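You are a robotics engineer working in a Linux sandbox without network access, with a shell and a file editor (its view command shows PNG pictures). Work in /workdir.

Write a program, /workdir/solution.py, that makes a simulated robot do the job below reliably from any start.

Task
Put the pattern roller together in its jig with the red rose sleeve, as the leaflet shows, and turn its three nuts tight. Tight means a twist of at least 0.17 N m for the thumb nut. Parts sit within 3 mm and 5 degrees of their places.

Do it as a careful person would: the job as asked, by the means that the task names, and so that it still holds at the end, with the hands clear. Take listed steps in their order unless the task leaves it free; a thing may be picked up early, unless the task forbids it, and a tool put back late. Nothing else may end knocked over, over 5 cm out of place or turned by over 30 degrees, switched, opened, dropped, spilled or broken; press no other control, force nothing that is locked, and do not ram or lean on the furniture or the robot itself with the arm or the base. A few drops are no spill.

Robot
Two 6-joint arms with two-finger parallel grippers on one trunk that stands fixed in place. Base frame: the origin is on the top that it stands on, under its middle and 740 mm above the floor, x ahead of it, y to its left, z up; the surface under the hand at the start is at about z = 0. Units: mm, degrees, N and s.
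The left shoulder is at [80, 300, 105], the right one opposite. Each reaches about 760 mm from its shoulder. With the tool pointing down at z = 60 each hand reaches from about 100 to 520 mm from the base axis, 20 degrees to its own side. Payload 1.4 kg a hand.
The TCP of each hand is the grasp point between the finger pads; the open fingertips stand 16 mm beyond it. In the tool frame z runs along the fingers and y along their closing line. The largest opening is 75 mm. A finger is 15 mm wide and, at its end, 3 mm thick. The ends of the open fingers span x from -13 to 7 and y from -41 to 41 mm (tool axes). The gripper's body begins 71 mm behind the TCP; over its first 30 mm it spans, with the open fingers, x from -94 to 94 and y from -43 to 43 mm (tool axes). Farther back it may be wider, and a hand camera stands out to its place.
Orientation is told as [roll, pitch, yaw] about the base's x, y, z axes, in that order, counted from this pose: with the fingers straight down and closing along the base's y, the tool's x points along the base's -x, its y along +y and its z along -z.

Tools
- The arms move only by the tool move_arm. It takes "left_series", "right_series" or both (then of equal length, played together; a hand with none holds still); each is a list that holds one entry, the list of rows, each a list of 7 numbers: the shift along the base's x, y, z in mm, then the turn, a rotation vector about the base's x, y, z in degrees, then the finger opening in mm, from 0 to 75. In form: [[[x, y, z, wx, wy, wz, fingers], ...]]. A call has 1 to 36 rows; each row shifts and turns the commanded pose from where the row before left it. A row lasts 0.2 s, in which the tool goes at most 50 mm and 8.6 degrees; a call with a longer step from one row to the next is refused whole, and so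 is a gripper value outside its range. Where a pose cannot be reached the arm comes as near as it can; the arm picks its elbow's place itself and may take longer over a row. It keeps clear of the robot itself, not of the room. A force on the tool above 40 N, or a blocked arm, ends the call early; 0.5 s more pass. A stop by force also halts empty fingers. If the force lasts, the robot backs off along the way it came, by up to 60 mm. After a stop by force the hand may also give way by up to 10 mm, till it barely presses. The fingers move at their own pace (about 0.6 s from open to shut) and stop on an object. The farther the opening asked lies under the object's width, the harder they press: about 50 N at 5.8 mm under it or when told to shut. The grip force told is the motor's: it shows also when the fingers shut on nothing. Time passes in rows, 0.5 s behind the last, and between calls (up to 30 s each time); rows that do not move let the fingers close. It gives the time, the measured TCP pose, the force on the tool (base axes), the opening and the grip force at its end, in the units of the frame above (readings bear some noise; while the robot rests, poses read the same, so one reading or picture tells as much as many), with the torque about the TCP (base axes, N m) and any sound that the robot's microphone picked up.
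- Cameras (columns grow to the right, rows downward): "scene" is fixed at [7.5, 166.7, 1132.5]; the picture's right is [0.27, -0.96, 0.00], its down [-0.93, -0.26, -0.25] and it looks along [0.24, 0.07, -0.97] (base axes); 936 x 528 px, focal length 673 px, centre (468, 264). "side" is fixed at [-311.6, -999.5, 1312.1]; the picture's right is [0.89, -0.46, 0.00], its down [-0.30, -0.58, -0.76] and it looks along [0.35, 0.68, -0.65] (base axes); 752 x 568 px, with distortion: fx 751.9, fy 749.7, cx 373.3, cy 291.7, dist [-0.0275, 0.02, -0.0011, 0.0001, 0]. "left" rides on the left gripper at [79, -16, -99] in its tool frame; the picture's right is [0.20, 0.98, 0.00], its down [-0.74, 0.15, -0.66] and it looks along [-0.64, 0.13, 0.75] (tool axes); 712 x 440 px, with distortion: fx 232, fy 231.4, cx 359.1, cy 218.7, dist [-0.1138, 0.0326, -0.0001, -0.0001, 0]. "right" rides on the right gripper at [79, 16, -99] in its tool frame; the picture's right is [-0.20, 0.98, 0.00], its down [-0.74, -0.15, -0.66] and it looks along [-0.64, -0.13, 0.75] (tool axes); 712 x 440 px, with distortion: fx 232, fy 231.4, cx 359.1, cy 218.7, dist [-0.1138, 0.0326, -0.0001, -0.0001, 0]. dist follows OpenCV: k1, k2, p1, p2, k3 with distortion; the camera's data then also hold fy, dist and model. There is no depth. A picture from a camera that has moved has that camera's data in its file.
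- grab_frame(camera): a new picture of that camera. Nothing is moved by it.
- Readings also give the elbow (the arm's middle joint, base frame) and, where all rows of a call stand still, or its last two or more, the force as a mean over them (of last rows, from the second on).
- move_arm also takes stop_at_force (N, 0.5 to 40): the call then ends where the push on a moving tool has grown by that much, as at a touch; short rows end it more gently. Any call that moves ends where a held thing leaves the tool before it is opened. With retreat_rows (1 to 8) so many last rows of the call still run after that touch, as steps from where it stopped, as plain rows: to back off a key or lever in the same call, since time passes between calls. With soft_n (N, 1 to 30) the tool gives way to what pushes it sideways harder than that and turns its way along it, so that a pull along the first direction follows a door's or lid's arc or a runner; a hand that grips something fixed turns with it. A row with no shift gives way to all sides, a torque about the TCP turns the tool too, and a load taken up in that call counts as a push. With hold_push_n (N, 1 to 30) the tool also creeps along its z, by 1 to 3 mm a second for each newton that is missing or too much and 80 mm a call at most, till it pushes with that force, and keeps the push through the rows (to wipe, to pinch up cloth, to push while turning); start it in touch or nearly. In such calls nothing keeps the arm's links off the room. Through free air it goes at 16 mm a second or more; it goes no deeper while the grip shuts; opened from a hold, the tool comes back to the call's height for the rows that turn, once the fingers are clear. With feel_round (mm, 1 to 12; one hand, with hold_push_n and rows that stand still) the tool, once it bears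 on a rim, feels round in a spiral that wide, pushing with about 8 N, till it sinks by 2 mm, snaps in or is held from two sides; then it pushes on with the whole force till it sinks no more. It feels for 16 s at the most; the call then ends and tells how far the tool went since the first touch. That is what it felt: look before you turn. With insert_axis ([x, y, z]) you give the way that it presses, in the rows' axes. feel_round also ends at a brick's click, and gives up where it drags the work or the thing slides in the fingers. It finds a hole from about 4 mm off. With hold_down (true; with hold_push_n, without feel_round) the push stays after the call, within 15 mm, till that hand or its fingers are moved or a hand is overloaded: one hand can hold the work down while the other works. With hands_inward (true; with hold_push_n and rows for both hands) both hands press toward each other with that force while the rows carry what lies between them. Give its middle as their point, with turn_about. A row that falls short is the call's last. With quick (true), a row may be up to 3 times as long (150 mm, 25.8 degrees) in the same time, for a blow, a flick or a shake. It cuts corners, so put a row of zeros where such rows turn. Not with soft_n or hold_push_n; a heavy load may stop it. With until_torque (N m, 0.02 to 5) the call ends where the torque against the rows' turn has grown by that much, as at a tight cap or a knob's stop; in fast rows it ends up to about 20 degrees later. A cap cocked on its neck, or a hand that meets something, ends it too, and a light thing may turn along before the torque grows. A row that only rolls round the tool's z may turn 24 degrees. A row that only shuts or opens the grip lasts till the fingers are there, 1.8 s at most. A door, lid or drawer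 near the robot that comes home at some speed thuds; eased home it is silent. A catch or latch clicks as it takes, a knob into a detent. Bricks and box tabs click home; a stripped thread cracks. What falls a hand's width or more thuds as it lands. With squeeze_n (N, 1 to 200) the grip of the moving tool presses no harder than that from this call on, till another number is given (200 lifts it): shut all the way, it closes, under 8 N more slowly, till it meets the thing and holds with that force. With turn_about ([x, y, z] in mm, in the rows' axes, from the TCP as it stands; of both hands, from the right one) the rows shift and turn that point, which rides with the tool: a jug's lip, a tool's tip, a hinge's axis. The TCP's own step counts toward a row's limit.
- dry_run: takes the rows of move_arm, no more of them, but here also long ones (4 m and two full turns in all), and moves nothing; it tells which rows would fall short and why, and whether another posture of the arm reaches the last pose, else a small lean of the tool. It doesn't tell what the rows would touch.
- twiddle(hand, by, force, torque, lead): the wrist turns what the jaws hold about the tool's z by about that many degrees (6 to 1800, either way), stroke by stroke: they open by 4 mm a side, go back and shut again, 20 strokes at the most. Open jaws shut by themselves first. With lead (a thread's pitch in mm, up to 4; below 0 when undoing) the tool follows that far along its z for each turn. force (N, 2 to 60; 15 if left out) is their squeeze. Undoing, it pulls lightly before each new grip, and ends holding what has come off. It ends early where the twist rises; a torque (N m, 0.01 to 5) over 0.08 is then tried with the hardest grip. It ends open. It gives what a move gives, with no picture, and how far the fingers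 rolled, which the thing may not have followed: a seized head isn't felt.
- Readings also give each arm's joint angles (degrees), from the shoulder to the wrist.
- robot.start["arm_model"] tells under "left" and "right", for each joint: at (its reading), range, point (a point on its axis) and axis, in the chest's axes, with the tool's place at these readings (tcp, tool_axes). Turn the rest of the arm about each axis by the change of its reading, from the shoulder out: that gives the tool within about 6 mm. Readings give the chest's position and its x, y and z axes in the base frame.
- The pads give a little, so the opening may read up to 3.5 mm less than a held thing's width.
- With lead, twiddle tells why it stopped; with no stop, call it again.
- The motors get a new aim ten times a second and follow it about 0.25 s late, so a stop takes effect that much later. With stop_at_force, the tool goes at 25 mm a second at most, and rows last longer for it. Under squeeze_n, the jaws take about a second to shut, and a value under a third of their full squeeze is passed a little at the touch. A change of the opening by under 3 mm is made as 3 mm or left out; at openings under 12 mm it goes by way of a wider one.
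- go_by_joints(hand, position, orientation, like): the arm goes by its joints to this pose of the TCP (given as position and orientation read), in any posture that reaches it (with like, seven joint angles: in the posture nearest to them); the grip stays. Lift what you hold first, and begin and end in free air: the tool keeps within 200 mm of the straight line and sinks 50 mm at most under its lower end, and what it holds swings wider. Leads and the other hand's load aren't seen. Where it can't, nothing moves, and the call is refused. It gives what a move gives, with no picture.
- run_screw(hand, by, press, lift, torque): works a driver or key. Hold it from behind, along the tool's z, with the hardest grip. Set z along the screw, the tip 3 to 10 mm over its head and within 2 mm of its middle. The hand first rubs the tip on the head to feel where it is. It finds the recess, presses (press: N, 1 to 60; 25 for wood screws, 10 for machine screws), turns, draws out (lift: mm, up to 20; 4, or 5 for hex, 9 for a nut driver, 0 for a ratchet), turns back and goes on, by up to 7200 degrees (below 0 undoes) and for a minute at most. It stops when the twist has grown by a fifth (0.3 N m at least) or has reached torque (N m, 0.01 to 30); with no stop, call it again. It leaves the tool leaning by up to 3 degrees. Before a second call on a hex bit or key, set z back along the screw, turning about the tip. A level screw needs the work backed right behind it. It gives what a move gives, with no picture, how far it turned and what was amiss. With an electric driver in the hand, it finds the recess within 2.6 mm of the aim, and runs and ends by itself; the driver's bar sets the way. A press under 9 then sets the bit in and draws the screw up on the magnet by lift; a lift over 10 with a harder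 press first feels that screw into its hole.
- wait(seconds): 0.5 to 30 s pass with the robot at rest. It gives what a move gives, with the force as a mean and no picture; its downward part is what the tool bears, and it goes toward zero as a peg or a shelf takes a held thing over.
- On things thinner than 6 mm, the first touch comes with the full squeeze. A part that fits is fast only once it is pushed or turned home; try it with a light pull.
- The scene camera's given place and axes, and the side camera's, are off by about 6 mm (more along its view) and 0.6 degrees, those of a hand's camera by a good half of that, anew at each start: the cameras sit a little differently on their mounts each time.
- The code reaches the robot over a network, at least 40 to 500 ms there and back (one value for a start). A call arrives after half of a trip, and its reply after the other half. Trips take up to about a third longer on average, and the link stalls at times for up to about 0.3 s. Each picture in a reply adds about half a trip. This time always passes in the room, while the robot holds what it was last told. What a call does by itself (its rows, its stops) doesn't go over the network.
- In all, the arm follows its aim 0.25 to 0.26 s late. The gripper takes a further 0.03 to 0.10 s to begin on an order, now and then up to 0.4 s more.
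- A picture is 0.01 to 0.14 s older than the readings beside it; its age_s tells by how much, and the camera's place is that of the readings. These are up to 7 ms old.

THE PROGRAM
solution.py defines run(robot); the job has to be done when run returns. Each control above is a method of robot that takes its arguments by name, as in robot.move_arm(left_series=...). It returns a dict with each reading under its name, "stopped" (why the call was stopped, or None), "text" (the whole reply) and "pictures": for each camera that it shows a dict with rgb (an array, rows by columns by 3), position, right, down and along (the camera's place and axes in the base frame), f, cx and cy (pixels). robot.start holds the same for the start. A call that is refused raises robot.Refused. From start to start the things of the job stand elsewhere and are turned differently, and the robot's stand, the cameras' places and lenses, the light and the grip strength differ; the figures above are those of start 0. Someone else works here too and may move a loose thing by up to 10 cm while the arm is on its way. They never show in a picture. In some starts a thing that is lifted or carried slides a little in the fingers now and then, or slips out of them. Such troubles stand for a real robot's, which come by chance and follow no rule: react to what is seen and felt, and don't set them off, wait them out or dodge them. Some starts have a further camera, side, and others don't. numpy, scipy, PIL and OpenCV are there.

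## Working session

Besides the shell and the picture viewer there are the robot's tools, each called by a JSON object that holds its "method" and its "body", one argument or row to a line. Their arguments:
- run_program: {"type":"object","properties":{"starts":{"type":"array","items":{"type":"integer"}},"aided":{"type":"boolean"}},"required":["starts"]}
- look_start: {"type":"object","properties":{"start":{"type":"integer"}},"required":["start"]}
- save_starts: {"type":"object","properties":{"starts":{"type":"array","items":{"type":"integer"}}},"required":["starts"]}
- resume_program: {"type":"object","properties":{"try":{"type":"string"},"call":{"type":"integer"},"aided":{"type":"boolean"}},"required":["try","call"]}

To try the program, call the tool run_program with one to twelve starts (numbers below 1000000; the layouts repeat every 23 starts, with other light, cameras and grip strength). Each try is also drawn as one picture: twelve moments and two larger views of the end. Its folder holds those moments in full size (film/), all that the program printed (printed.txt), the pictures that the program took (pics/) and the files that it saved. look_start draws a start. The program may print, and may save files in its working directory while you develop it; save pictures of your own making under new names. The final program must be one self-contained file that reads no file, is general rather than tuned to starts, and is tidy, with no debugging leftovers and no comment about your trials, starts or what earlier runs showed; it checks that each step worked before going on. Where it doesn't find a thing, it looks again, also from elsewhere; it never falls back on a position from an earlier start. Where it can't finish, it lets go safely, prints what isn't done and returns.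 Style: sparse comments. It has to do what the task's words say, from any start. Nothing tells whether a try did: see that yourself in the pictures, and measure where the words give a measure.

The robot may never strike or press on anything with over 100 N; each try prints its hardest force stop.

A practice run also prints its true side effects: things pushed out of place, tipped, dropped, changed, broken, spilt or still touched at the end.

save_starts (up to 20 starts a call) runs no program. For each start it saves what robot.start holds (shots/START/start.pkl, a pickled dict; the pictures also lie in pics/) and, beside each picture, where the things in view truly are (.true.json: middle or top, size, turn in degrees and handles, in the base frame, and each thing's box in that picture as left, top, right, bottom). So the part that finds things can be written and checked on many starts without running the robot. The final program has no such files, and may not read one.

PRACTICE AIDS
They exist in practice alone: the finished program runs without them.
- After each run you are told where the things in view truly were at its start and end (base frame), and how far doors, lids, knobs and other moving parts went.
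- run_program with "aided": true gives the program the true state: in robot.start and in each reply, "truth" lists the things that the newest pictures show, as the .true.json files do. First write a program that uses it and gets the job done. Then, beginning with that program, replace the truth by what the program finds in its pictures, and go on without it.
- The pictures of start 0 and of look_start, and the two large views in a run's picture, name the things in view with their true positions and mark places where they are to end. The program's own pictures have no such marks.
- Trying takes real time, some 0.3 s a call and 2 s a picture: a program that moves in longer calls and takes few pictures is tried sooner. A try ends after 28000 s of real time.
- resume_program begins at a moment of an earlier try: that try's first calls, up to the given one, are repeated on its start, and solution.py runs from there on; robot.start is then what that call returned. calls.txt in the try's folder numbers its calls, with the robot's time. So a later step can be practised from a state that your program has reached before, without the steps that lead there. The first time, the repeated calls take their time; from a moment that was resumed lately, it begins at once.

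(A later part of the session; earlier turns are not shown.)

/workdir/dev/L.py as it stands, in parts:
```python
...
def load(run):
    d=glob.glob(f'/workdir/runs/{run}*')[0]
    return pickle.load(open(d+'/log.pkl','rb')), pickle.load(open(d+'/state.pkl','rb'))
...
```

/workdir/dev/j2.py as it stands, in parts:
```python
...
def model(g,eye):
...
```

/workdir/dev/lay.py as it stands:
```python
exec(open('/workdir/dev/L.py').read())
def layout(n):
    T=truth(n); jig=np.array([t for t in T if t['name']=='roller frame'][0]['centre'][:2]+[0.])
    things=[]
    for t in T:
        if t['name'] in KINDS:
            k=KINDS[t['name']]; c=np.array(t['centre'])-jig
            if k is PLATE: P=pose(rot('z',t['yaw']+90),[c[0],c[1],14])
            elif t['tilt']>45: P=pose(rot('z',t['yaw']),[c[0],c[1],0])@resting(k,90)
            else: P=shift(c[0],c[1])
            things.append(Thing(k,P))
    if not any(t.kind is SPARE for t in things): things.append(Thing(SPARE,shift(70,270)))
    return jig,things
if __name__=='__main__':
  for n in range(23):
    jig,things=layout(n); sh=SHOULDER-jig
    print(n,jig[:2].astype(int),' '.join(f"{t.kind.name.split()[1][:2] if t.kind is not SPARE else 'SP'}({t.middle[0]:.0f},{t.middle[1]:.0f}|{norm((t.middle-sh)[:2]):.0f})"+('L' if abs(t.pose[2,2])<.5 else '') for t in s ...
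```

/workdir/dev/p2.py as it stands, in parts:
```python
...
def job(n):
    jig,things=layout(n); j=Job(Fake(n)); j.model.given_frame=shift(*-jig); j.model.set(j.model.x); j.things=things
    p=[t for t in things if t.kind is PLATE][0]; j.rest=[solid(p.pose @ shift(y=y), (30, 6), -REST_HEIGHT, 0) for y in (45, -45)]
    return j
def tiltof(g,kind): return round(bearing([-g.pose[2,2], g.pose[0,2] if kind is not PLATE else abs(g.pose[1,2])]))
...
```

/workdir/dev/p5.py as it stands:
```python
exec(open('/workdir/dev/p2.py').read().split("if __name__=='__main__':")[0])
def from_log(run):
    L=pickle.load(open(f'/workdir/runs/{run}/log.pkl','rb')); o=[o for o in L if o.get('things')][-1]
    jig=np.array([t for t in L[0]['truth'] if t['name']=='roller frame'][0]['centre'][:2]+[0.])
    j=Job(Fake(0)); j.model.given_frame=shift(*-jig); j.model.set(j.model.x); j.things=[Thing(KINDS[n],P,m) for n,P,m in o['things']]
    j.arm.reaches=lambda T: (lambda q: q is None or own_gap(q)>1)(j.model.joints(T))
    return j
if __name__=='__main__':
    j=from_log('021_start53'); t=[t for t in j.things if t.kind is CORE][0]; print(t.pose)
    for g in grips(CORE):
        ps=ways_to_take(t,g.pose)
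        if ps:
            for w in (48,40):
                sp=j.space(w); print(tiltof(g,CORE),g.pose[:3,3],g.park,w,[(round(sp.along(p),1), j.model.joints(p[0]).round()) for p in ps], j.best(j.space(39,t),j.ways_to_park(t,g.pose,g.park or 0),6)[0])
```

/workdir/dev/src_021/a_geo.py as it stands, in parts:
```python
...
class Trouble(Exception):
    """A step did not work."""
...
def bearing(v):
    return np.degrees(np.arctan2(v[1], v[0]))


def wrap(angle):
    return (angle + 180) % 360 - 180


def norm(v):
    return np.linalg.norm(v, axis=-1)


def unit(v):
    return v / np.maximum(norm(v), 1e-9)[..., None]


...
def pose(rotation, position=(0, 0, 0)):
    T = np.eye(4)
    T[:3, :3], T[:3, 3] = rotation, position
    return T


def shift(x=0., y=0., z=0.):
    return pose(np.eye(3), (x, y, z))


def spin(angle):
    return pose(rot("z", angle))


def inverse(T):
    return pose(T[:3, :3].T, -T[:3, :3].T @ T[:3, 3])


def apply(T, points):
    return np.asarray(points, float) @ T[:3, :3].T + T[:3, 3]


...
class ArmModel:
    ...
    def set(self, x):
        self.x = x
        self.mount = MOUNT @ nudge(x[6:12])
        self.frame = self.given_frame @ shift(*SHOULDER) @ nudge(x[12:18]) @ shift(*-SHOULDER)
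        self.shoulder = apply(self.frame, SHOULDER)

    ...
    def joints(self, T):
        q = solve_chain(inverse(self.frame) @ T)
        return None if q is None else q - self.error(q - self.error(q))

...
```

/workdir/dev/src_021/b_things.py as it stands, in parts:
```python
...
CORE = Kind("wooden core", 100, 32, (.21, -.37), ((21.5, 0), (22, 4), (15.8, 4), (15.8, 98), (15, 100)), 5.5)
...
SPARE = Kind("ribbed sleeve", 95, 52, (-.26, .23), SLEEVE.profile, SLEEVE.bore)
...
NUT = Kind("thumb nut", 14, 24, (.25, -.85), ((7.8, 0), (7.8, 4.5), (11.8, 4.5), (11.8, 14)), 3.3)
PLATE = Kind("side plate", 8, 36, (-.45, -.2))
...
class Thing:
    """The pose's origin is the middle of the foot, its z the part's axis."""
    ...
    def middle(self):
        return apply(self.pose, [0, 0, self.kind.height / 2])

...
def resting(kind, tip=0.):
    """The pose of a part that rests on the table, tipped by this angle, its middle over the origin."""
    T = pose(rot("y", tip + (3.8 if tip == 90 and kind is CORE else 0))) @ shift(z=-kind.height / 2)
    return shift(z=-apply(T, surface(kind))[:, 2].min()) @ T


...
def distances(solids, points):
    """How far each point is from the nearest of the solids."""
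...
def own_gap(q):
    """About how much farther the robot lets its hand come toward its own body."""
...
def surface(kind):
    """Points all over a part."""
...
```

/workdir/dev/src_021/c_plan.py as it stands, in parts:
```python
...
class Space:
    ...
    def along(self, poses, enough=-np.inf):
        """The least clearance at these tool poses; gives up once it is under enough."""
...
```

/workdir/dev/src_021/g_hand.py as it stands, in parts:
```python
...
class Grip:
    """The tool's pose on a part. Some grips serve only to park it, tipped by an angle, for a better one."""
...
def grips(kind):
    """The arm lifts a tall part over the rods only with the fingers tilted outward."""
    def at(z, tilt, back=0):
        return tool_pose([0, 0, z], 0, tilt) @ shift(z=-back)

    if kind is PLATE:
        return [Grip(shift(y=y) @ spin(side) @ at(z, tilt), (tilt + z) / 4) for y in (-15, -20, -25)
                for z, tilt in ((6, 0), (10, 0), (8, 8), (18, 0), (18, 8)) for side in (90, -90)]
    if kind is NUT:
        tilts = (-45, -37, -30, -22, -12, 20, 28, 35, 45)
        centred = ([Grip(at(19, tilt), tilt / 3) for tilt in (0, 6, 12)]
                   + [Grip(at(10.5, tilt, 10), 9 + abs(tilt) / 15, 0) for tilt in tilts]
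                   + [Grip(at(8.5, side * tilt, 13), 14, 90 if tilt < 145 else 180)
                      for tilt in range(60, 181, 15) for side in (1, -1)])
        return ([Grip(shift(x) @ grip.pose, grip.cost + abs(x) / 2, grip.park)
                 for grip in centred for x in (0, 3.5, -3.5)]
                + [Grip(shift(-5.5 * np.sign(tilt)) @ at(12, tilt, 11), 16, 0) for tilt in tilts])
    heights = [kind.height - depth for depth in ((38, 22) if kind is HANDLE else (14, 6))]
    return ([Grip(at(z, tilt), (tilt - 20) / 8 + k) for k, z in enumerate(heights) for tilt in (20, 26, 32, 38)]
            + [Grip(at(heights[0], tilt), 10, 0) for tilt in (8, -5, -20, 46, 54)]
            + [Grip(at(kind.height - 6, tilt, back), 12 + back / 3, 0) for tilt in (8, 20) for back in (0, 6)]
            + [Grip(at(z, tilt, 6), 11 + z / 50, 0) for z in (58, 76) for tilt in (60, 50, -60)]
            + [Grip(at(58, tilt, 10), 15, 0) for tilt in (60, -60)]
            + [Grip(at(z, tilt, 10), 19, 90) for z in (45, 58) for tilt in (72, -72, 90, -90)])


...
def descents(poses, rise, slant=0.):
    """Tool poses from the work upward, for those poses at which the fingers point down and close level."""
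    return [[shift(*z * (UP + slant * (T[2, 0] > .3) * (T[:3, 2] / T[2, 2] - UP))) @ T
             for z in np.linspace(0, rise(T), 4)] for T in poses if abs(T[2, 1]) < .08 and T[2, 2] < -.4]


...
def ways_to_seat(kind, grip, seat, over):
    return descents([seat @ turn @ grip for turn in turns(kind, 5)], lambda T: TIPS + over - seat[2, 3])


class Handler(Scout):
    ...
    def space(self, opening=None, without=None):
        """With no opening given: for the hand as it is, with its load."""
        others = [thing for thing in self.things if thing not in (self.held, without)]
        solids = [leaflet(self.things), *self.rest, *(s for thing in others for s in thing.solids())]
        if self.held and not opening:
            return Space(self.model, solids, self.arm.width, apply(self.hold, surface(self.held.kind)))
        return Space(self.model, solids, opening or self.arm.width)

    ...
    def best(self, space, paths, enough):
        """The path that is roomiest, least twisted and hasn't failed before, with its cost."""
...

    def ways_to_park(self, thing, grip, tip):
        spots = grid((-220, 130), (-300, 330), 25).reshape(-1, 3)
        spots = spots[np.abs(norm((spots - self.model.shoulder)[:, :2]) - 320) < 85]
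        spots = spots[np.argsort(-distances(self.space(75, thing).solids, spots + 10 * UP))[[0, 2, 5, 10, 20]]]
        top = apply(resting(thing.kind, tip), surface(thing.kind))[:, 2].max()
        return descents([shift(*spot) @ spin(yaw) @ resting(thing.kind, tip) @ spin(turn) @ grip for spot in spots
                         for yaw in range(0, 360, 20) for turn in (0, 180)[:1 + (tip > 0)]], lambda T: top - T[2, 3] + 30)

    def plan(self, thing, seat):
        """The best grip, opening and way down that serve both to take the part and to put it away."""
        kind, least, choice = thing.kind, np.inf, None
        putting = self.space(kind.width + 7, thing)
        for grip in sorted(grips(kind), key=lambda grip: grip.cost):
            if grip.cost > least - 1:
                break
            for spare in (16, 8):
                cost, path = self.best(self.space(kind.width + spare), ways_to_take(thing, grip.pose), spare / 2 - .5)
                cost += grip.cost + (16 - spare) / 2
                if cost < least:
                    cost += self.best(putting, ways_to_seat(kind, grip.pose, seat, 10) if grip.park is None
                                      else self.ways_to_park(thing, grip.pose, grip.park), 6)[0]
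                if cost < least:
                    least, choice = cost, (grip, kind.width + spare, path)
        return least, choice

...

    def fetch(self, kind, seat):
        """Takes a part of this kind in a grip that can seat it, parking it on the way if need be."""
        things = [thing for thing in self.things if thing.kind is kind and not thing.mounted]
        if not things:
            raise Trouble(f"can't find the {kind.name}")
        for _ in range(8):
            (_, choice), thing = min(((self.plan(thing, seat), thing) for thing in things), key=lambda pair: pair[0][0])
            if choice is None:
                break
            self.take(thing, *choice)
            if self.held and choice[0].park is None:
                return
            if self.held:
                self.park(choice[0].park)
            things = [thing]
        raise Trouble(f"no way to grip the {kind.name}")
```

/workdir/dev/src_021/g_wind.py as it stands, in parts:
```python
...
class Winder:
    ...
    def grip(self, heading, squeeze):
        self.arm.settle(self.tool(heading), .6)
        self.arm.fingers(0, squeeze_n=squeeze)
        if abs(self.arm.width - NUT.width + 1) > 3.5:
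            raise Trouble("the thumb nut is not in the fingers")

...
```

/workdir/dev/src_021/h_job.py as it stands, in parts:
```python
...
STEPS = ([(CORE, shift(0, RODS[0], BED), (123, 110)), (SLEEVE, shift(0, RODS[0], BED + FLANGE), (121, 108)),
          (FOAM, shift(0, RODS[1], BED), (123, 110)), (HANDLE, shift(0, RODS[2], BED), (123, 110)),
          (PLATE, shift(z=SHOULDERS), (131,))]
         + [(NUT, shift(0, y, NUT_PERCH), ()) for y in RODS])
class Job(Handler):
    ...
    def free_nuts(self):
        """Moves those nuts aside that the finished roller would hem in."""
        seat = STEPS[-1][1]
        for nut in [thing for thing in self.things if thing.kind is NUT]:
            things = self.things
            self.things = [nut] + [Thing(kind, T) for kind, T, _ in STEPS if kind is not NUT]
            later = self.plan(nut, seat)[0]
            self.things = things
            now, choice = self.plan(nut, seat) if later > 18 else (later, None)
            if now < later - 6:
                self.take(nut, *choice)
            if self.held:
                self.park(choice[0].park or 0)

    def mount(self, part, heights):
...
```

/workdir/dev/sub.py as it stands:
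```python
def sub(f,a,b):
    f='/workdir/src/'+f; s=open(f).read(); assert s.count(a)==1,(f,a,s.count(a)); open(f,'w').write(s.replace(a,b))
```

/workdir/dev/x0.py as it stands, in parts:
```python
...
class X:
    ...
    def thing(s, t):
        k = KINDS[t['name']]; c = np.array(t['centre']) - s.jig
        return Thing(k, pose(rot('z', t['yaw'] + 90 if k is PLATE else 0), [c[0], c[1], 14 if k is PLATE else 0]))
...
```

```bash
cd /workdir; sed -i 's/j.model.joints(p\[0\]).round())/np.round(j.model.joints(p[0]) if j.model.joints(p[0]) is not None else 0))/' dev/p5.py; python3 dev/p5.py | cut -c1-220
```

```text
[[   0.02   -0.96   -0.28 -176.91]
 [  -0.07   -0.28    0.96  184.38]
 [  -1.     -0.     -0.07   20.93]
 [   0.      0.      0.      1.  ]]
32 [ 0.  0. 86.] None 48 [(-inf, np.int64(0))] 0.04208224749943815
32 [ 0.  0. 86.] None 40 [(-inf, np.int64(0))] 0.04208224749943815
38 [ 0.  0. 86.] None 48 [(-inf, np.int64(0))] 0.0477332031473473
38 [ 0.  0. 86.] None 40 [(-inf, np.int64(0))] 0.0477332031473473
32 [ 0.  0. 94.] None 48 [(-inf, np.int64(0))] 0.04208224749943815
32 [ 0.  0. 94.] None 40 [(-inf, np.int64(0))] 0.04208224749943815
38 [ 0.  0. 94.] None 48 [(-inf, np.int64(0))] 0.0477332031473473
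38 [ 0.  0. 94.] None 40 [(-inf, np.int64(0))] 0.0477332031473473
46 [ 0.  0. 86.] 0 48 [(-inf, np.int64(0))] 0.05544899702919128
46 [ 0.  0. 86.] 0 40 [(-inf, np.int64(0))] 0.05544899702919128
54 [ 0.  0. 86.] 0 48 [(-inf, np.int64(0))] 0.06310574318211044
54 [ 0.  0. 86.] 0 40 [(-inf, np.int64(0))] 0.06310574318211044
60 [-5.2  0.  61. ] 0 48 [(-inf, np.int64(0))] 0.07057149932095921
60 [-5.2  0.  61. ] 0 40 [(-inf, np.int64(0))] 0.07057149932095921
50 [-4.6   0.   61.86] 0 48 [(-inf, np.int64(0))] 0.06067265733635724
50 [-4.6   0.   61.86] 0 40 [(-inf, np.int64(0))] 0.06067265733635724
-60 [ 5.2  0.  61. ] 0 48 [(-inf, array([ -89.,   55.,   51.,  107.,   81., -166.]))] 1.9483293431252215
-60 [ 5.2  0.  61. ] 0 40 [(-inf, array([ -89.,   55.,   51.,  107.,   81., -166.]))] 1.9483293431252215
60 [-5.2  0.  79. ] 0 48 [(-inf, np.int64(0))] 0.07057149932095921
60 [-5.2  0.  79. ] 0 40 [(-inf, np.int64(0))] 0.07057149932095921
50 [-4.6   0.   79.86] 0 48 [(-inf, np.int64(0))] 0.06067265733635724
50 [-4.6   0.   79.86] 0 40 [(-inf, np.int64(0))] 0.06067265733635724
-60 [ 5.2  0.  79. ] 0 48 [(-inf, array([ -90.,   62.,   37.,  113.,   81., -166.]))] 1.9483293431252215
-60 [ 5.2  0.  79. ] 0 40 [(-inf, array([ -90.,   62.,   37.,  113.,   81., -166.]))] 1.9483293431252215
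60 [-8.66  0.   63.  ] 0 48 [(-inf, np.int64(0))] 0.07198595693242107
60 [-8.66  0.   63.  ] 0 40 [(-inf, np.int64(0))] 0.07198595693242107
-60 [ 8.66  0.   63.  ] 0 48 [(-inf, array([ -89.,   56.,   49.,  108.,   81., -166.]))] 1.9308883694337864
-60 [ 8.66  0.   63.  ] 0 40 [(-inf, array([ -89.,   56.,   49.,  108.,   81., -166.]))] 1.9308883694337864
72 [-9.51  0.   48.09] 90 48 [(-inf, array([-91.,  63.,  39., 100.,  84.,  15.]))] 0.5791953108762008
72 [-9.51  0.   48.09] 90 40 [(-inf, array([-91.,  63.,  39., 100.,  84.,  15.]))] 0.5791953108762008
-72 [ 9.51  0.   48.09] 90 48 [(-inf, array([ -87.,   38.,   77.,   87.,   83., -162.]))] 0.03281281663004743
-72 [ 9.51  0.   48.09] 90 40 [(-inf, array([ -87.,   38.,   77.,   87.,   83., -162.]))] 0.03281281663004743
90 [-10.   0.  45.] 90 48 [(np.float64(-10.6), array([-89.,  40.,  74.,  70.,  89.,  17.]))] 0.017791978958605008
90 [-10.   0.  45.] 90 40 [(np.float64(-7.6), array([-89.,  40.,  74.,  70.,  89.,  17.]))] 0.017791978958605008
-90 [10.  0. 45.] 90 48 [(-inf, array([ -84.,   21.,  101.,   62.,   88., -158.]))] 0.018491116346347154
-90 [10.  0. 45.] 90 40 [(-inf, array([ -84.,   21.,  101.,   62.,   88., -158.]))] 0.018491116346347154
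72 [-9.51  0.   61.09] 90 48 [(-inf, np.int64(0))] 0.7585882300379838
72 [-9.51  0.   61.09] 90 40 [(-inf, np.int64(0))] 0.7585882300379838
-72 [ 9.51  0.   61.09] 90 48 [(-inf, array([ -88.,   41.,   72.,   89.,   83., -163.]))] 0.034384352497802806
-72 [ 9.51  0.   61.09] 90 40 [(-inf, array([ -88.,   41.,   72.,   89.,   83., -163.]))] 0.034384352497802806
90 [-10.   0.  58.] 90 48 [(np.float64(-10.7), array([-89.,  43.,  69.,  72.,  89.,  17.]))] 0.017163029853324404
90 [-10.   0.  58.] 90 40 [(np.float64(-7.5), array([-89.,  43.,  69.,  72.,  89.,  17.]))] 0.017163029853324404
-90 [10.  0. 58.] 90 48 [(-inf, array([ -85.,   24.,   98.,   62.,   88., -159.]))] 0.01922322405444007
-90 [10.  0. 58.] 90 40 [(-inf, array([ -85.,   24.,   98.,   62.,   88., -159.]))] 0.01922322405444007
```

```bash
cd /workdir/dev; python3 - <<'E'
from sub import sub
sub('g_hand.py','''            + [Grip(at(z, tilt, 10), 19, 90) for z in (45, 58) for tilt in (72, -72, 90, -90)])
''','''            + [Grip(at(z, side * tilt, 9), 19 + abs(z - 50) / 10, 90) for z in (50, 35, 65, 20, 80)
               for tilt in (72, 90, 108, 125) for side in (1, -1)])
''')
sub('g_hand.py','''        top = apply(resting(thing.kind, tip), surface(thing.kind))[:, 2].max()
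        return descents([shift(*spot) @ spin(yaw) @ resting(thing.kind, tip) @ spin(turn) @ grip for spot in spots
                         for yaw in range(0, 360, 20) for turn in (0, 180)[:1 + (tip > 0)]], lambda T: top - T[2, 3] + 30)
''','''        rest = resting(thing.kind, tip)
        top = apply(rest, surface(thing.kind))[:, 2].max()
        yaws = range(80, 281, 20) if tip == 90 else range(0, 360, 20)
        places = [shift(*spot) @ spin(bearing(spot - self.model.shoulder) + yaw) @ rest for spot in spots for yaw in yaws]
        return descents([place @ spin(turn) @ grip for place in places for turn in (0, 180)[:1 + (tip > 0)]],
                        lambda T: top - T[2, 3] + 30)
''')
sub('g_hand.py','''    def ways_to_park(self, thing, grip, tip):
''','''    def ways_to_park(self, thing, grip, tip):
        """A part that is laid on its side can be set up best if its head doesn't point outward."""
''')
sub('g_hand.py','''    def plan(self, thing, seat):
        """The best grip, opening and way down that serve both to take the part and to put it away."""
''','''    def plan(self, thing, seat=None):
        """The best grip, opening and way down that serve both to take the part and to seat or park it."""
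''')
sub('g_hand.py','''                if cost < least:
                    cost += self.best(putting, ways_to_seat(kind, grip.pose, seat, 10) if grip.park is None
                                      else self.ways_to_park(thing, grip.pose, grip.park), 6)[0]
''','''                if cost < least:
                    parking = seat is None or grip.park is not None
                    cost += self.best(putting, self.ways_to_park(thing, grip.pose, grip.park or 0) if parking
                                      else ways_to_seat(kind, grip.pose, seat, 10), 6)[0]
''')
sub('g_hand.py','''    def fetch(self, kind, seat):''','''    def plan_among(self, others, thing, seat):
        things, self.things = self.things, [thing, *others]
        plan = self.plan(thing, seat)
        self.things = things
        return plan

    def move_aside(self, thing, choice):
        self.take(thing, *choice)
        if self.held:
            self.park(choice[0].park or 0)

    def make_room(self, thing, seat):
        """Moves a neighbour aside that keeps the hand from this part."""
        others = sorted((other for other in self.things if other is not thing),
                        key=lambda other: norm(other.middle - thing.middle))
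        near = [other for other in others[:4] if not other.mounted and other.kind not in (SPARE, PLATE)]
        for count in range(1, len(near) + 1):
            if self.plan_among([other for other in others if other not in near[:count]], thing, seat)[1]:
                choice = self.plan(near[count - 1])[1]
                if choice:
                    return self.move_aside(near[count - 1], choice)
        raise Trouble(f"no way to grip the {thing.kind.name}")

    def fetch(self, kind, seat):''')
sub('g_hand.py','''            if choice is None:
                break
            self.take(thing, *choice)
            if self.held and choice[0].park is None:
                return
            if self.held:
                self.park(choice[0].park)
            things = [thing]
        raise Trouble(f"no way to grip the {kind.name}")''','''            if choice is None:
                self.make_room(thing, seat)
            elif choice[0].park is None:
                self.take(thing, *choice)
            else:
                self.move_aside(thing, choice)
            if self.held:
                return
            things = [thing]
        raise Trouble(f"can't get a good grip on the {kind.name}")
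''')
sub('h_job.py','''            things = self.things
            self.things = [nut] + [Thing(kind, T) for kind, T, _ in STEPS if kind is not NUT]
            later = self.plan(nut, seat)[0]
            self.things = things
            now, choice = self.plan(nut, seat) if later > 18 else (later, None)
            if now < later - 6:
                self.take(nut, *choice)
            if self.held:
                self.park(choice[0].park or 0)
''','''            later = self.plan_among([Thing(kind, T) for kind, T, _ in STEPS if kind is not NUT], nut, seat)[0]
            now, choice = self.plan(nut) if later > 18 else (later, None)
            if now < later - 6:
                self.move_aside(nut, choice)
''')
E
tail -c 300 ../src/g_hand.py | cat -A | tail -4; head -c 120 ../src/g_wind.py | cat -A
cat > /workdir/dev/p6.py <<'E'
"""Offline: the planner's whole fetch, with take and park replaced by their outcome."""
exec(open('/workdir/dev/p5.py').read().split("if __name__=='__main__':")[0])
def wire(j,out):
    def take(t,g,w,path):
        out.append(f"{t.kind.name.split()[1][:2]}:t{tiltof(g,t.kind)}h{g.pose[2,3]:.0f}"+('n' if w-t.kind.width<16 else '')+f":{j.space(w).along(path):.0f}"); t.pose=path[0]@inverse(g.pose); j.held=t; j.hold=inverse(g.pose)
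    def park(tip=0):
        p=j.best(j.space(j.held.kind.width+7),j.ways_to_park(j.held,inverse(j.hold),tip),10)[1]
        if p is None: raise Trouble('no park')
        j.held.pose=p[0]@j.hold; out.append(f"P{tip}{j.held.middle[:2].round().astype(int)}"); j.held=None
    j.take,j.park=take,park
    j.arm.reaches=lambda T: (lambda q: q is None or own_gap(q)>1)(j.model.joints(shift(*3 * unit((j.model.shoulder - T[:3, 3]) * [1, 1, 0])) @ T))
if __name__=='__main__':
    j=from_log('021_start53'); out=[]; wire(j,out); t0=time.time()
    try: j.fetch(CORE,STEPS[0][1])
    except Trouble as e: out.append(str(e))
    print(*out,time.time()-t0)
E
cd /workdir; python3 dev/p6.py
```

```text
                return$
            things = [thing]$
        raise Trouble(f"can't get a good grip on the {kind.name}")$
$
$
$
# ---------------------------------------------------------------- turning a nut$
$
NUT_PERCH, NUT_GRIP = 132.5, 148.$
TITraceback (most recent call last):
  File "/workdir/dev/p6.py", line 2, in <module>
    exec(open('/workdir/dev/p5.py').read().split("if __name__=='__main__':")[0])
    ~~~~^^^^^^^^^^^^^^^^^^^^^^^^^^^^^^^^^^^^^^^^^^^^^^^^^^^^^^^^^^^^^^^^^^^^^^^^
  File "<string>", line 1
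    exec(open('/workdir/dev/p2.py').read().split("
                                                 ^
SyntaxError: unterminated string literal (detected at line 1)
```

```bash
cd /workdir; python3 - <<'E'
s=open('/workdir/dev/p2.py').read().split("if __name__=='__main__':")[0]
s5=open('/workdir/dev/p5.py').read().split('\n',1)[1].split("if __name__=='__main__':")[0]
s6=open('/workdir/dev/p6.py').read().split('\n',2)[2].split("if __name__=='__main__':")[0]
open('/workdir/dev/P.py','w').write(s+s5+s6)
open('/workdir/dev/p6.py','w').write('''exec(open('/workdir/dev/P.py').read())
j=from_log('021_start53'); out=[]; wire(j,out); t0=time.time()
try: j.fetch(CORE,STEPS[0][1])
except Trouble as e: out.append(str(e))
print(*out,time.time()-t0)
''')
open('/workdir/dev/mc.py','w').write('''"""Random falls: is there a plan?"""
exec(open('/workdir/dev/P.py').read())
rng=np.random.default_rng(int(sys.argv[1])); T_END=time.time()+float(sys.argv[2])
for trial in range(1000):
    if time.time()>T_END: break
    n=int(rng.integers(23)); k=int(rng.integers(8)); j=job(n); x=j.model.x.copy(); x[:6]=rng.normal(0,1.8,6); j.model.set(x); out=[]; wire(j,out)
    for kind,seat,_ in STEPS[:k]:
        t=[t for t in j.things if t.kind is kind and not t.mounted][0]; t.pose,t.mounted=seat,True
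    kind,seat,_=STEPS[k]; t=[t for t in j.things if t.kind is kind and not t.mounted][0]; start=t.middle*[1,1,0]
    tip=0 if kind is PLATE else rng.choice([0,180,90],p=[.45,.45,.1]) if kind is NUT else 90
    for _ in range(200):
        p=start+(seat[:3,3]*[1,1,0]-start)*rng.uniform(0,.4)+rng.normal(0,65,3)*[1,1,0]
        t.pose=shift(*p)@spin(rng.uniform(0,360))@resting(kind,tip)
        if distances(j.space(75,t).solids,t.points).min()>0: break
    desc=f"L{n} k{k} {kind.name.split()[1]} {t.middle.round().astype(int)} tip{tip} r{norm((t.middle-j.model.shoulder)[:2]):.0f} a{wrap(bearing(t.pose[:,2 if kind is not PLATE else 1])-bearing(t.middle-j.model.shoulder)):.0f}"; t0=time.time()
    others=[o for o in j.things if o is not t and o.kind is kind and not o.mounted]
    for o in others: o.mounted=True
    try: j.fetch(kind,seat); ok='ok'
    except Trouble as e: ok='FAIL '+str(e)
    print(desc,ok,*out,f'cpu{time.time()-t0:.0f}',flush=True)
''')
E
python3 dev/p6.py; (timeout 200 python3 dev/mc.py 1 100 > /tmp/mc1.txt 2>&1 &) ; timeout 200 python3 dev/mc.py 2 100 > /tmp/mc2.txt 2>&1; sleep 5; cat /tmp/mc1.txt /tmp/mc2.txt | cut -c1-200
```

```text
co:t125h30:8 P90[-95 175] co:t60h61:5 P0[-95 175] co:t20h86:8 0.2906064987182617
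L10 k4 plate [  12 -147    4] tip0 r371 a59 ok pl:t0h18:6 cpu0
L7 k5 nut [103  28   7] tip180 r365 a-123 FAIL can't get a good grip on the thumb nut nu:t180h-4:7 P180[-220  200] nu:t180h-4:8 P180[-220  200] nu:t180h-4:8 P180[-220  200] nu:t180h-4:8 P180[-220  200
L12 k5 nut [ -54 -244    7] tip0 r256 a34 ok nu:t0h19:8 cpu0
L3 k2 roller [-194  238   24] tip90 r346 a-123 ok ro:t60h61:8 P0[-145  225] ro:t32h86:8 cpu0
L10 k3 handle [-88  61  15] tip90 r182 a71 ok ha:t60h61:6 P0[-70 300] ha:t20h64:8 cpu0
L17 k0 core [-101   32   19] tip90 r210 a-38 ok co:t108h47:8 P90[-220  200] co:t60h61:8 P0[-220  200] co:t20h86:8 cpu0
L6 k2 roller [ 88 187  24] tip90 r363 a174 ok ro:t-60h79:6 P0[-120  325] ro:t26h86:8 cpu0
L7 k3 handle [   3 -204   15] tip90 r224 a173 ok ha:t-72h53:8 P90[-95 225] ha:t-60h61:7 P0[-145  150] ha:t20h64:8 cpu0
L5 k3 handle [-238 -207   15] tip90 r110 a-138 ok ha:t60h61:6 P0[-195  225] ha:t20h64:8 cpu0
L13 k2 roller [-37 276  24] tip90 r288 a24 ok ro:t-60h61:8 P0[-120  300] ro:t26h86:8 cpu0
L15 k4 plate [ -50 -193    4] tip0 r258 a-138 FAIL no way to grip the side plate cpu0
L9 k7 nut [ -74 -151    7] tip0 r315 a53 ok nu:t0h19:8 cpu0
L12 k5 nut [-101 -257    7] tip180 r227 a-8 FAIL can't get a good grip on the thumb nut nu:t180h-4:8 P180[-120  250] nu:t180h-4:8 P180[-120  250] nu:t180h-4:8 P180[-120  250] nu:t180h-4:8 P180[-120  2
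L8 k3 handle [-145 -131   15] tip90 r145 a-147 ok ha:t60h61:6 P0[-95 250] ha:t20h64:8 cpu0
L16 k0 core [-166  -16   19] tip90 r167 a19 ok co:t90h50:8 P90[-170   75] co:t60h61:8 P0[-220  150] co:t20h86:8 cpu0
L18 k5 nut [-280 -152    7] tip0 r54 a106 FAIL no way to grip the thumb nut cpu3
L7 k3 handle [  -2 -198   15] tip90 r218 a168 ok ha:t-60h61:7 P0[-220  200] ha:t20h64:8 cpu0
L9 k2 roller [ 73 183  24] tip90 r348 a142 ok ro:t-90h50:7 P90[-95 275] ro:t-60h61:8 P0[-20 225] ro:t20h86:8 cpu0
L4 k2 roller [-138  133   24] tip90 r266 a59 ok ro:t60h61:8 P0[-195  175] ro:t26h86:8 cpu0
L15 k2 roller [98 60 24] tip90 r380 a50 ok ro:t-90h50:6 P90[-70 250] ro:t-60h61:8 P0[-95 250] ro:t32h86:8 cpu1
L15 k6 nut [  20 -255    7] tip180 r351 a-85 FAIL can't get a good grip on the thumb nut nu:t180h-4:8 P180[-195  200] nu:t180h-4:8 P180[-195  200] nu:t180h-4:8 P180[-195  200] nu:t180h-4:8 P180[-195  
L6 k7 nut [ -35 -209    7] tip0 r385 a53 ok nu:t0h19:8 cpu0
L15 k7 nut [  49 -158    7] tip180 r332 a95 FAIL can't get a good grip on the thumb nut nu:t180h-4:8 P180[-195  200] nu:t180h-4:8 P180[-195  200] nu:t180h-4:8 P180[-195  200] nu:t180h-4:8 P180[-195  2
L1 k3 handle [-173   47   15] tip90 r134 a124 ok ha:t-90h50:8 P90[-70 225] ha:t-60h61:7 P0[-195  200] ha:t20h64:8 cpu0
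L18 k4 plate [ -80 -128    4] tip0 r187 a111 ok pl:t0h18:6 cpu0
L8 k0 core [-105  -99   19] tip90 r167 a-73 FAIL can't get a good grip on the wooden core co:t-108h47:8 P90[-195 -275] co:t-72h53:8 P90[-195 -275] co:t-72h53:8 P90[-195 -275] co:t-72h53:8 P90[-195 -27
L22 k1 sleeve [-203   13   25] tip90 r129 a-124 ok sl:t60h79:8 P0[-220  175] sl:t20h81:8 cpu0
L4 k5 nut [-75 -77   7] tip180 r191 a-149 FAIL can't get a good grip on the thumb nut nu:t180h-4n:4 P180[-120  250] nu:t180h-4:8 P180[-120  250] nu:t180h-4:8 P180[-120  250] nu:t180h-4:8 P180[-120  25
L9 k1 sleeve [125  56  25] tip90 r392 a-108 ok sl:t60h61:7 P0[-95 300] sl:t20h81:8 cpu0
L1 k7 nut [-160 -262    7] tip180 r236 a61 FAIL can't get a good grip on the thumb nut nu:t180h-4:8 P180[-195  200] nu:t180h-4:8 P180[-195  200] nu:t180h-4:8 P180[-195  200] nu:t180h-4:8 P180[-195  20
L12 k5 nut [  47 -206    7] tip180 r329 a-34 FAIL can't get a good grip on the thumb nut nu:t180h-4:7 P180[-120  250] nu:t180h-4:8 P180[-120  250] nu:t180h-4:8 P180[-120  250] nu:t180h-4:8 P180[-120  
L15 k1 sleeve [-59 318  25] tip90 r422 a-155 ok sl:t-60h61:8 P0[-220  200] sl:t20h81:8 cpu0
L13 k7 nut [-89 -26  12] tip90 r216 a152 FAIL can't get a good grip on the thumb nut nu:t-60h15n:3 P90[-95 275] nu:t-60h15:8 P90[-95 275] nu:t-60h15:8 P90[-95 275] nu:t-60h15:8 P90[-95 275] nu:t-60h15
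L19 k2 roller [-131   66   24] tip90 r214 a-63 ok ro:t-60h61:8 P0[-195  125] ro:t20h86:8 cpu0
L19 k5 nut [  32 -128    7] tip0 r298 a5 ok nu:t6h19n:4 cpu1
L22 k1 sleeve [-185    4   25] tip90 r132 a168 ok sl:t60h61:8 P0[-220  250] sl:t20h81:8 cpu0
L1 k6 nut [-240 -127    7] tip0 r81 a72 FAIL no way to grip the thumb nut cpu4
L15 k7 nut [131 -38   7] tip180 r396 a-92 FAIL can't get a good grip on the thumb nut nu:t180h-4:7 P180[-195  200] nu:t180h-4:8 P180[-195  200] nu:t180h-4:8 P180[-195  200] nu:t180h-4:8 P180[-195  200
L1 k4 plate [166 -16   4] tip0 r433 a-19 FAIL no way to grip the side plate cpu0
L3 k2 roller [-174  162   24] tip90 r277 a-101 ok ro:t60h61:8 P0[-145  200] ro:t32h86:8 cpu0
L19 k7 nut [ -97 -117    7] tip180 r169 a53 FAIL can't get a good grip on the thumb nut nu:t180h-4:8 P180[-120  250] nu:t180h-4:8 P180[-120  250] nu:t180h-4:8 P180[-120  250] nu:t180h-4:8 P180[-120  2
L8 k6 nut [-182   26    7] tip180 r112 a106 FAIL no way to grip the thumb nut cpu2
L18 k6 nut [  39 -201    7] tip0 r320 a18 ok nu:t0h19:8 cpu0
L8 k5 nut [-137  102    7] tip180 r198 a-93 FAIL can't get a good grip on the thumb nut nu:t180h-4:8 P180[-195  200] nu:t180h-4:8 P180[-195  200] nu:t180h-4:8 P180[-195  200] nu:t180h-4:8 P180[-195  2
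L11 k7 nut [  35 -165   12] tip90 r400 a-122 FAIL can't get a good grip on the thumb nut nu:t-90h8:8 P90[-95 275] nu:t-60h15:8 P90[-145 -200] nu:t-60h15:8 P90[-145 -200] nu:t-60h15:8 P90[-145 -200] nu
L22 k7 nut [-114 -159   12] tip90 r163 a40 FAIL can't get a good grip on the thumb nut nu:t90h8:8 P90[-195  125] nu:t-90h8:8 P90[-195  125] nu:t-60h15:8 P90[-195  175] nu:t-60h15:8 P90[-195  175] nu:t
L12 k2 roller [-145   78   24] tip90 r215 a23 ok ro:t-60h61:8 P0[-195  125] ro:t26h86:8 cpu0
L21 k3 handle [-201    4   15] tip90 r115 a-151 ok ha:t60h61:6 P0[-95 275] ha:t20h64:8 cpu0
L7 k5 nut [139  13   7] tip180 r389 a-10 FAIL can't get a good grip on the thumb nut nu:t180h-4:7 P180[-220  200] nu:t180h-4:8 P180[-220  200] nu:t180h-4:8 P180[-220  200] nu:t180h-4:8 P180[-220  200]
L6 k0 core [-113   21   19] tip90 r172 a-116 ok co:t-60h61:8 P0[-120  325] co:t26h86:8 cpu0
L8 k0 core [-121   25   19] tip90 r162 a137 FAIL can't get a good grip on the wooden core co:t-90h50:8 P90[-195 -275] co:t-72h53:8 P90[-170  175] co:t-72h53:8 P90[-170  175] co:t-72h53:8 P90[-170  175
L8 k2 roller [-105  191   24] tip90 r289 a23 ok ro:t-60h61:8 P0[-120  225] ro:t38h86:8 cpu1
L15 k6 nut [ -36 -159    7] tip0 r253 a26 ok nu:t6h19:7 cpu0
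L21 k1 sleeve [-161   49   25] tip90 r115 a61 ok sl:t-90h20:6 P90[-95 275] sl:t60h61:8 P0[-95 275] sl:t20h81:8 cpu1
L19 k7 nut [-137 -215    7] tip0 r172 a42 ok nu:t0h19:8 cpu0
L22 k7 nut [-86 -43   7] tip180 r188 a-70 FAIL can't get a good grip on the thumb nut nu:t180h-4:7 P180[-120  250] nu:t180h-4:8 P180[-120  250] nu:t180h-4:8 P180[-120  250] nu:t180h-4:8 P180[-120  250
L14 k5 nut [ 67 211  12] tip90 r455 a-120 FAIL can't get a good grip on the thumb nut nu:t90h8:8 P90[-195  125] nu:t-90h8:8 P90[-195  125] nu:t-75h12:8 P90[-195  175] nu:t-60h15:8 P90[-195  175] nu:t-
L13 k5 nut [-198  115    7] tip0 r69 a-13 ok nu:t-22h20:6 P0[-95 275] nu:t0h19:8 cpu2
L1 k2 roller [119 153  24] tip90 r434 a62 ok ro:t-60h61:8 P0[-195  175] ro:t26h86:8 cpu0
L16 k4 plate [215 -95   4] tip0 r483 a131 FAIL no way to grip the side plate cpu0
L6 k5 nut [  61 -135    7] tip180 r402 a-19 FAIL can't get a good grip on the thumb nut nu:t180h-4:8 P180[-170 -225] nu:t180h-4:8 P180[-170 -225] nu:t180h-4:8 P180[-170 -225] nu:t180h-4:8 P180[-170 -2
L10 k7 nut [ -1 141  12] tip90 r267 a154 ok nu:t-37h21:4 P0[-170 -225] nu:t6h19:7 cpu1
L20 k6 nut [-152  -40    7] tip0 r180 a51 ok nu:t0h19:8 cpu0
L8 k3 handle [-291 -203   15] tip90 r155 a-29 FAIL no way to grip the wooden handle cpu1
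L8 k3 handle [-128 -265   15] tip90 r255 a85 ok ha:t60h61:6 P0[-70 250] ha:t20h64:8 cpu0
L18 k4 plate [   9 -166    4] tip0 r282 a8 ok pl:t0h18:6 cpu0
L20 k0 core [-76 165  19] tip90 r200 a130 ok co:t60h61:8 P0[-95 300] co:t20h86:8 cpu0
L7 k6 nut [-191   63    7] tip180 r214 a37 FAIL can't get a good grip on the thumb nut nu:t180h-4:7 P180[-220  100] nu:t180h-4:8 P180[-220  100] nu:t180h-4:8 P180[-220  100] nu:t180h-4:8 P180[-220  10
```

```bash
cd /workdir; for r in runs/01[5-9]*; do grep -H "left the tool" -A1 $r/out.txt 2>/dev/null | cut -c1-220; done; python3 - <<'E'
import pickle,glob,numpy as np
for r in ('019_start25','019_start45','019_start28','019_start38','019_start27'):
    try: L=pickle.load(open(f'/workdir/runs/{r}/log.pkl','rb'))
    except Exception as e: print(r,e); continue
    for i,o in enumerate(L):
        if o.get('stopped') and 'left the tool' in o['stopped']:
            print(r,i,o['stopped'][:40],o['left_position'],o['left_orientation'])
            for k in (i-1,i-2,i,i+1,i+5,i+12):
                if k<len(L) and 'truth' in L[k]: print('   ',k,[(t['centre'],t['tilt']) for t in L[k]['truth'] if t['name']=='thumb nut'])
E
```

```text
runs/019_start28/out.txt:    stop # 375 t 437.9 real 470 p [ 84.5 -41.8 181.5] F [1.1, 0.4, -0.9] M [-0.04, 0.0, 0.04] w 0.0 44.6 stopped in row 7 (left hand): the held thing left the tool; the commanded p
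runs/019_start28/out.txt-TROUBLE the arm was stopped on its way # 375 t 437.9 T[ -1.  67. 140.] 145 0
runs/019_start38/out.txt:    stop # 85 t 129.7 real 117 p [  1.2  64.9 245.4] F [1.4, 0.8, 1.1] M [0.01, -0.01, 0.04] w 0.0 41.5 stopped in row 12 (left hand): the held thing left the tool; the commanded 
runs/019_start38/out.txt-TROUBLE the arm was stopped on its way # 85 t 129.7 T[ 0. 67. 67.] 26 0
--
runs/019_start38/out.txt:    stop # 292 t 394.5 real 409 p [-154.7  201.4  147. ] F [0.0, 0.6, 0.1] M [0.0, -0.02, 0.02] w 0.0 40.3 stopped in row 6 (left hand): the held thing left the tool; the commanded p
runs/019_start38/out.txt-TROUBLE the arm was stopped on its way # 292 t 394.5 T[-91. -92.   7.] -36 0
019_start28 375 stopped in row 7 (left hand): the held t [410.1, 359.1, 184.0] [-10.9, -14.8, 41.7]
    374 [([324.0, 467.0, 140.0], 0), ([467.0, 385.0, 7.0], 0), ([421.0, 364.0, 43.0], 0)]
    373 [([324.0, 467.0, 140.0], 0), ([467.0, 385.0, 7.0], 0), ([421.0, 364.0, 43.0], 0)]
    375 [([324.0, 467.0, 140.0], 0), ([467.0, 385.0, 7.0], 0), ([508.0, 349.0, 12.0], 147)]
    376 [([324.0, 467.0, 140.0], 0), ([467.0, 385.0, 7.0], 0), ([508.0, 349.0, 12.0], 147)]
    380 [([324.0, 467.0, 140.0], 0), ([467.0, 385.0, 7.0], 0), ([508.0, 349.0, 12.0], 147)]
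    387 [([324.0, 467.0, 140.0], 0), ([467.0, 385.0, 7.0], 0), ([508.0, 349.0, 12.0], 147)]
019_start38 85 stopped in row 12 (left hand): the held  [329.6, 411.9, 241.6] [-1.0, -18.6, 16.2]
    84 [([234.0, 258.0, 7.0], 0), ([295.0, 108.0, 7.0], 0), ([106.0, 572.0, 7.0], 0)]
    83 [([234.0, 258.0, 7.0], 0), ([295.0, 108.0, 7.0], 0), ([106.0, 572.0, 7.0], 0)]
    85 [([234.0, 258.0, 7.0], 0), ([295.0, 108.0, 7.0], 0), ([106.0, 572.0, 7.0], 0)]
    86 [([234.0, 258.0, 7.0], 0), ([295.0, 108.0, 7.0], 0), ([106.0, 572.0, 7.0], 0)]
    90 [([234.0, 258.0, 7.0], 0), ([295.0, 108.0, 7.0], 0), ([106.0, 572.0, 7.0], 0)]
    97 [([234.0, 258.0, 7.0], 0), ([295.0, 108.0, 7.0], 0), ([106.0, 572.0, 7.0], 0)]
019_start38 292 stopped in row 6 (left hand): the held t [178.0, 545.4, 146.5] [-6.7, -8.6, 72.6]
    291 [([234.0, 258.0, 7.0], 0), ([295.0, 108.0, 7.0], 0), ([106.0, 574.0, 44.0], 1)]
    290 [([234.0, 258.0, 7.0], 0), ([295.0, 108.0, 7.0], 0), ([106.0, 574.0, 44.0], 1)]
    292 [([234.0, 258.0, 7.0], 0), ([295.0, 108.0, 7.0], 0), ([199.0, 619.0, 7.0], 0)]
    293 [([234.0, 258.0, 7.0], 0), ([295.0, 108.0, 7.0], 0), ([199.0, 619.0, 7.0], 0)]
    297 [([234.0, 258.0, 7.0], 0), ([295.0, 108.0, 7.0], 0), ([199.0, 619.0, 7.0], 0)]
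    304 [([234.0, 258.0, 7.0], 0), ([295.0, 108.0, 7.0], 0), ([199.0, 619.0, 7.0], 0)]
```

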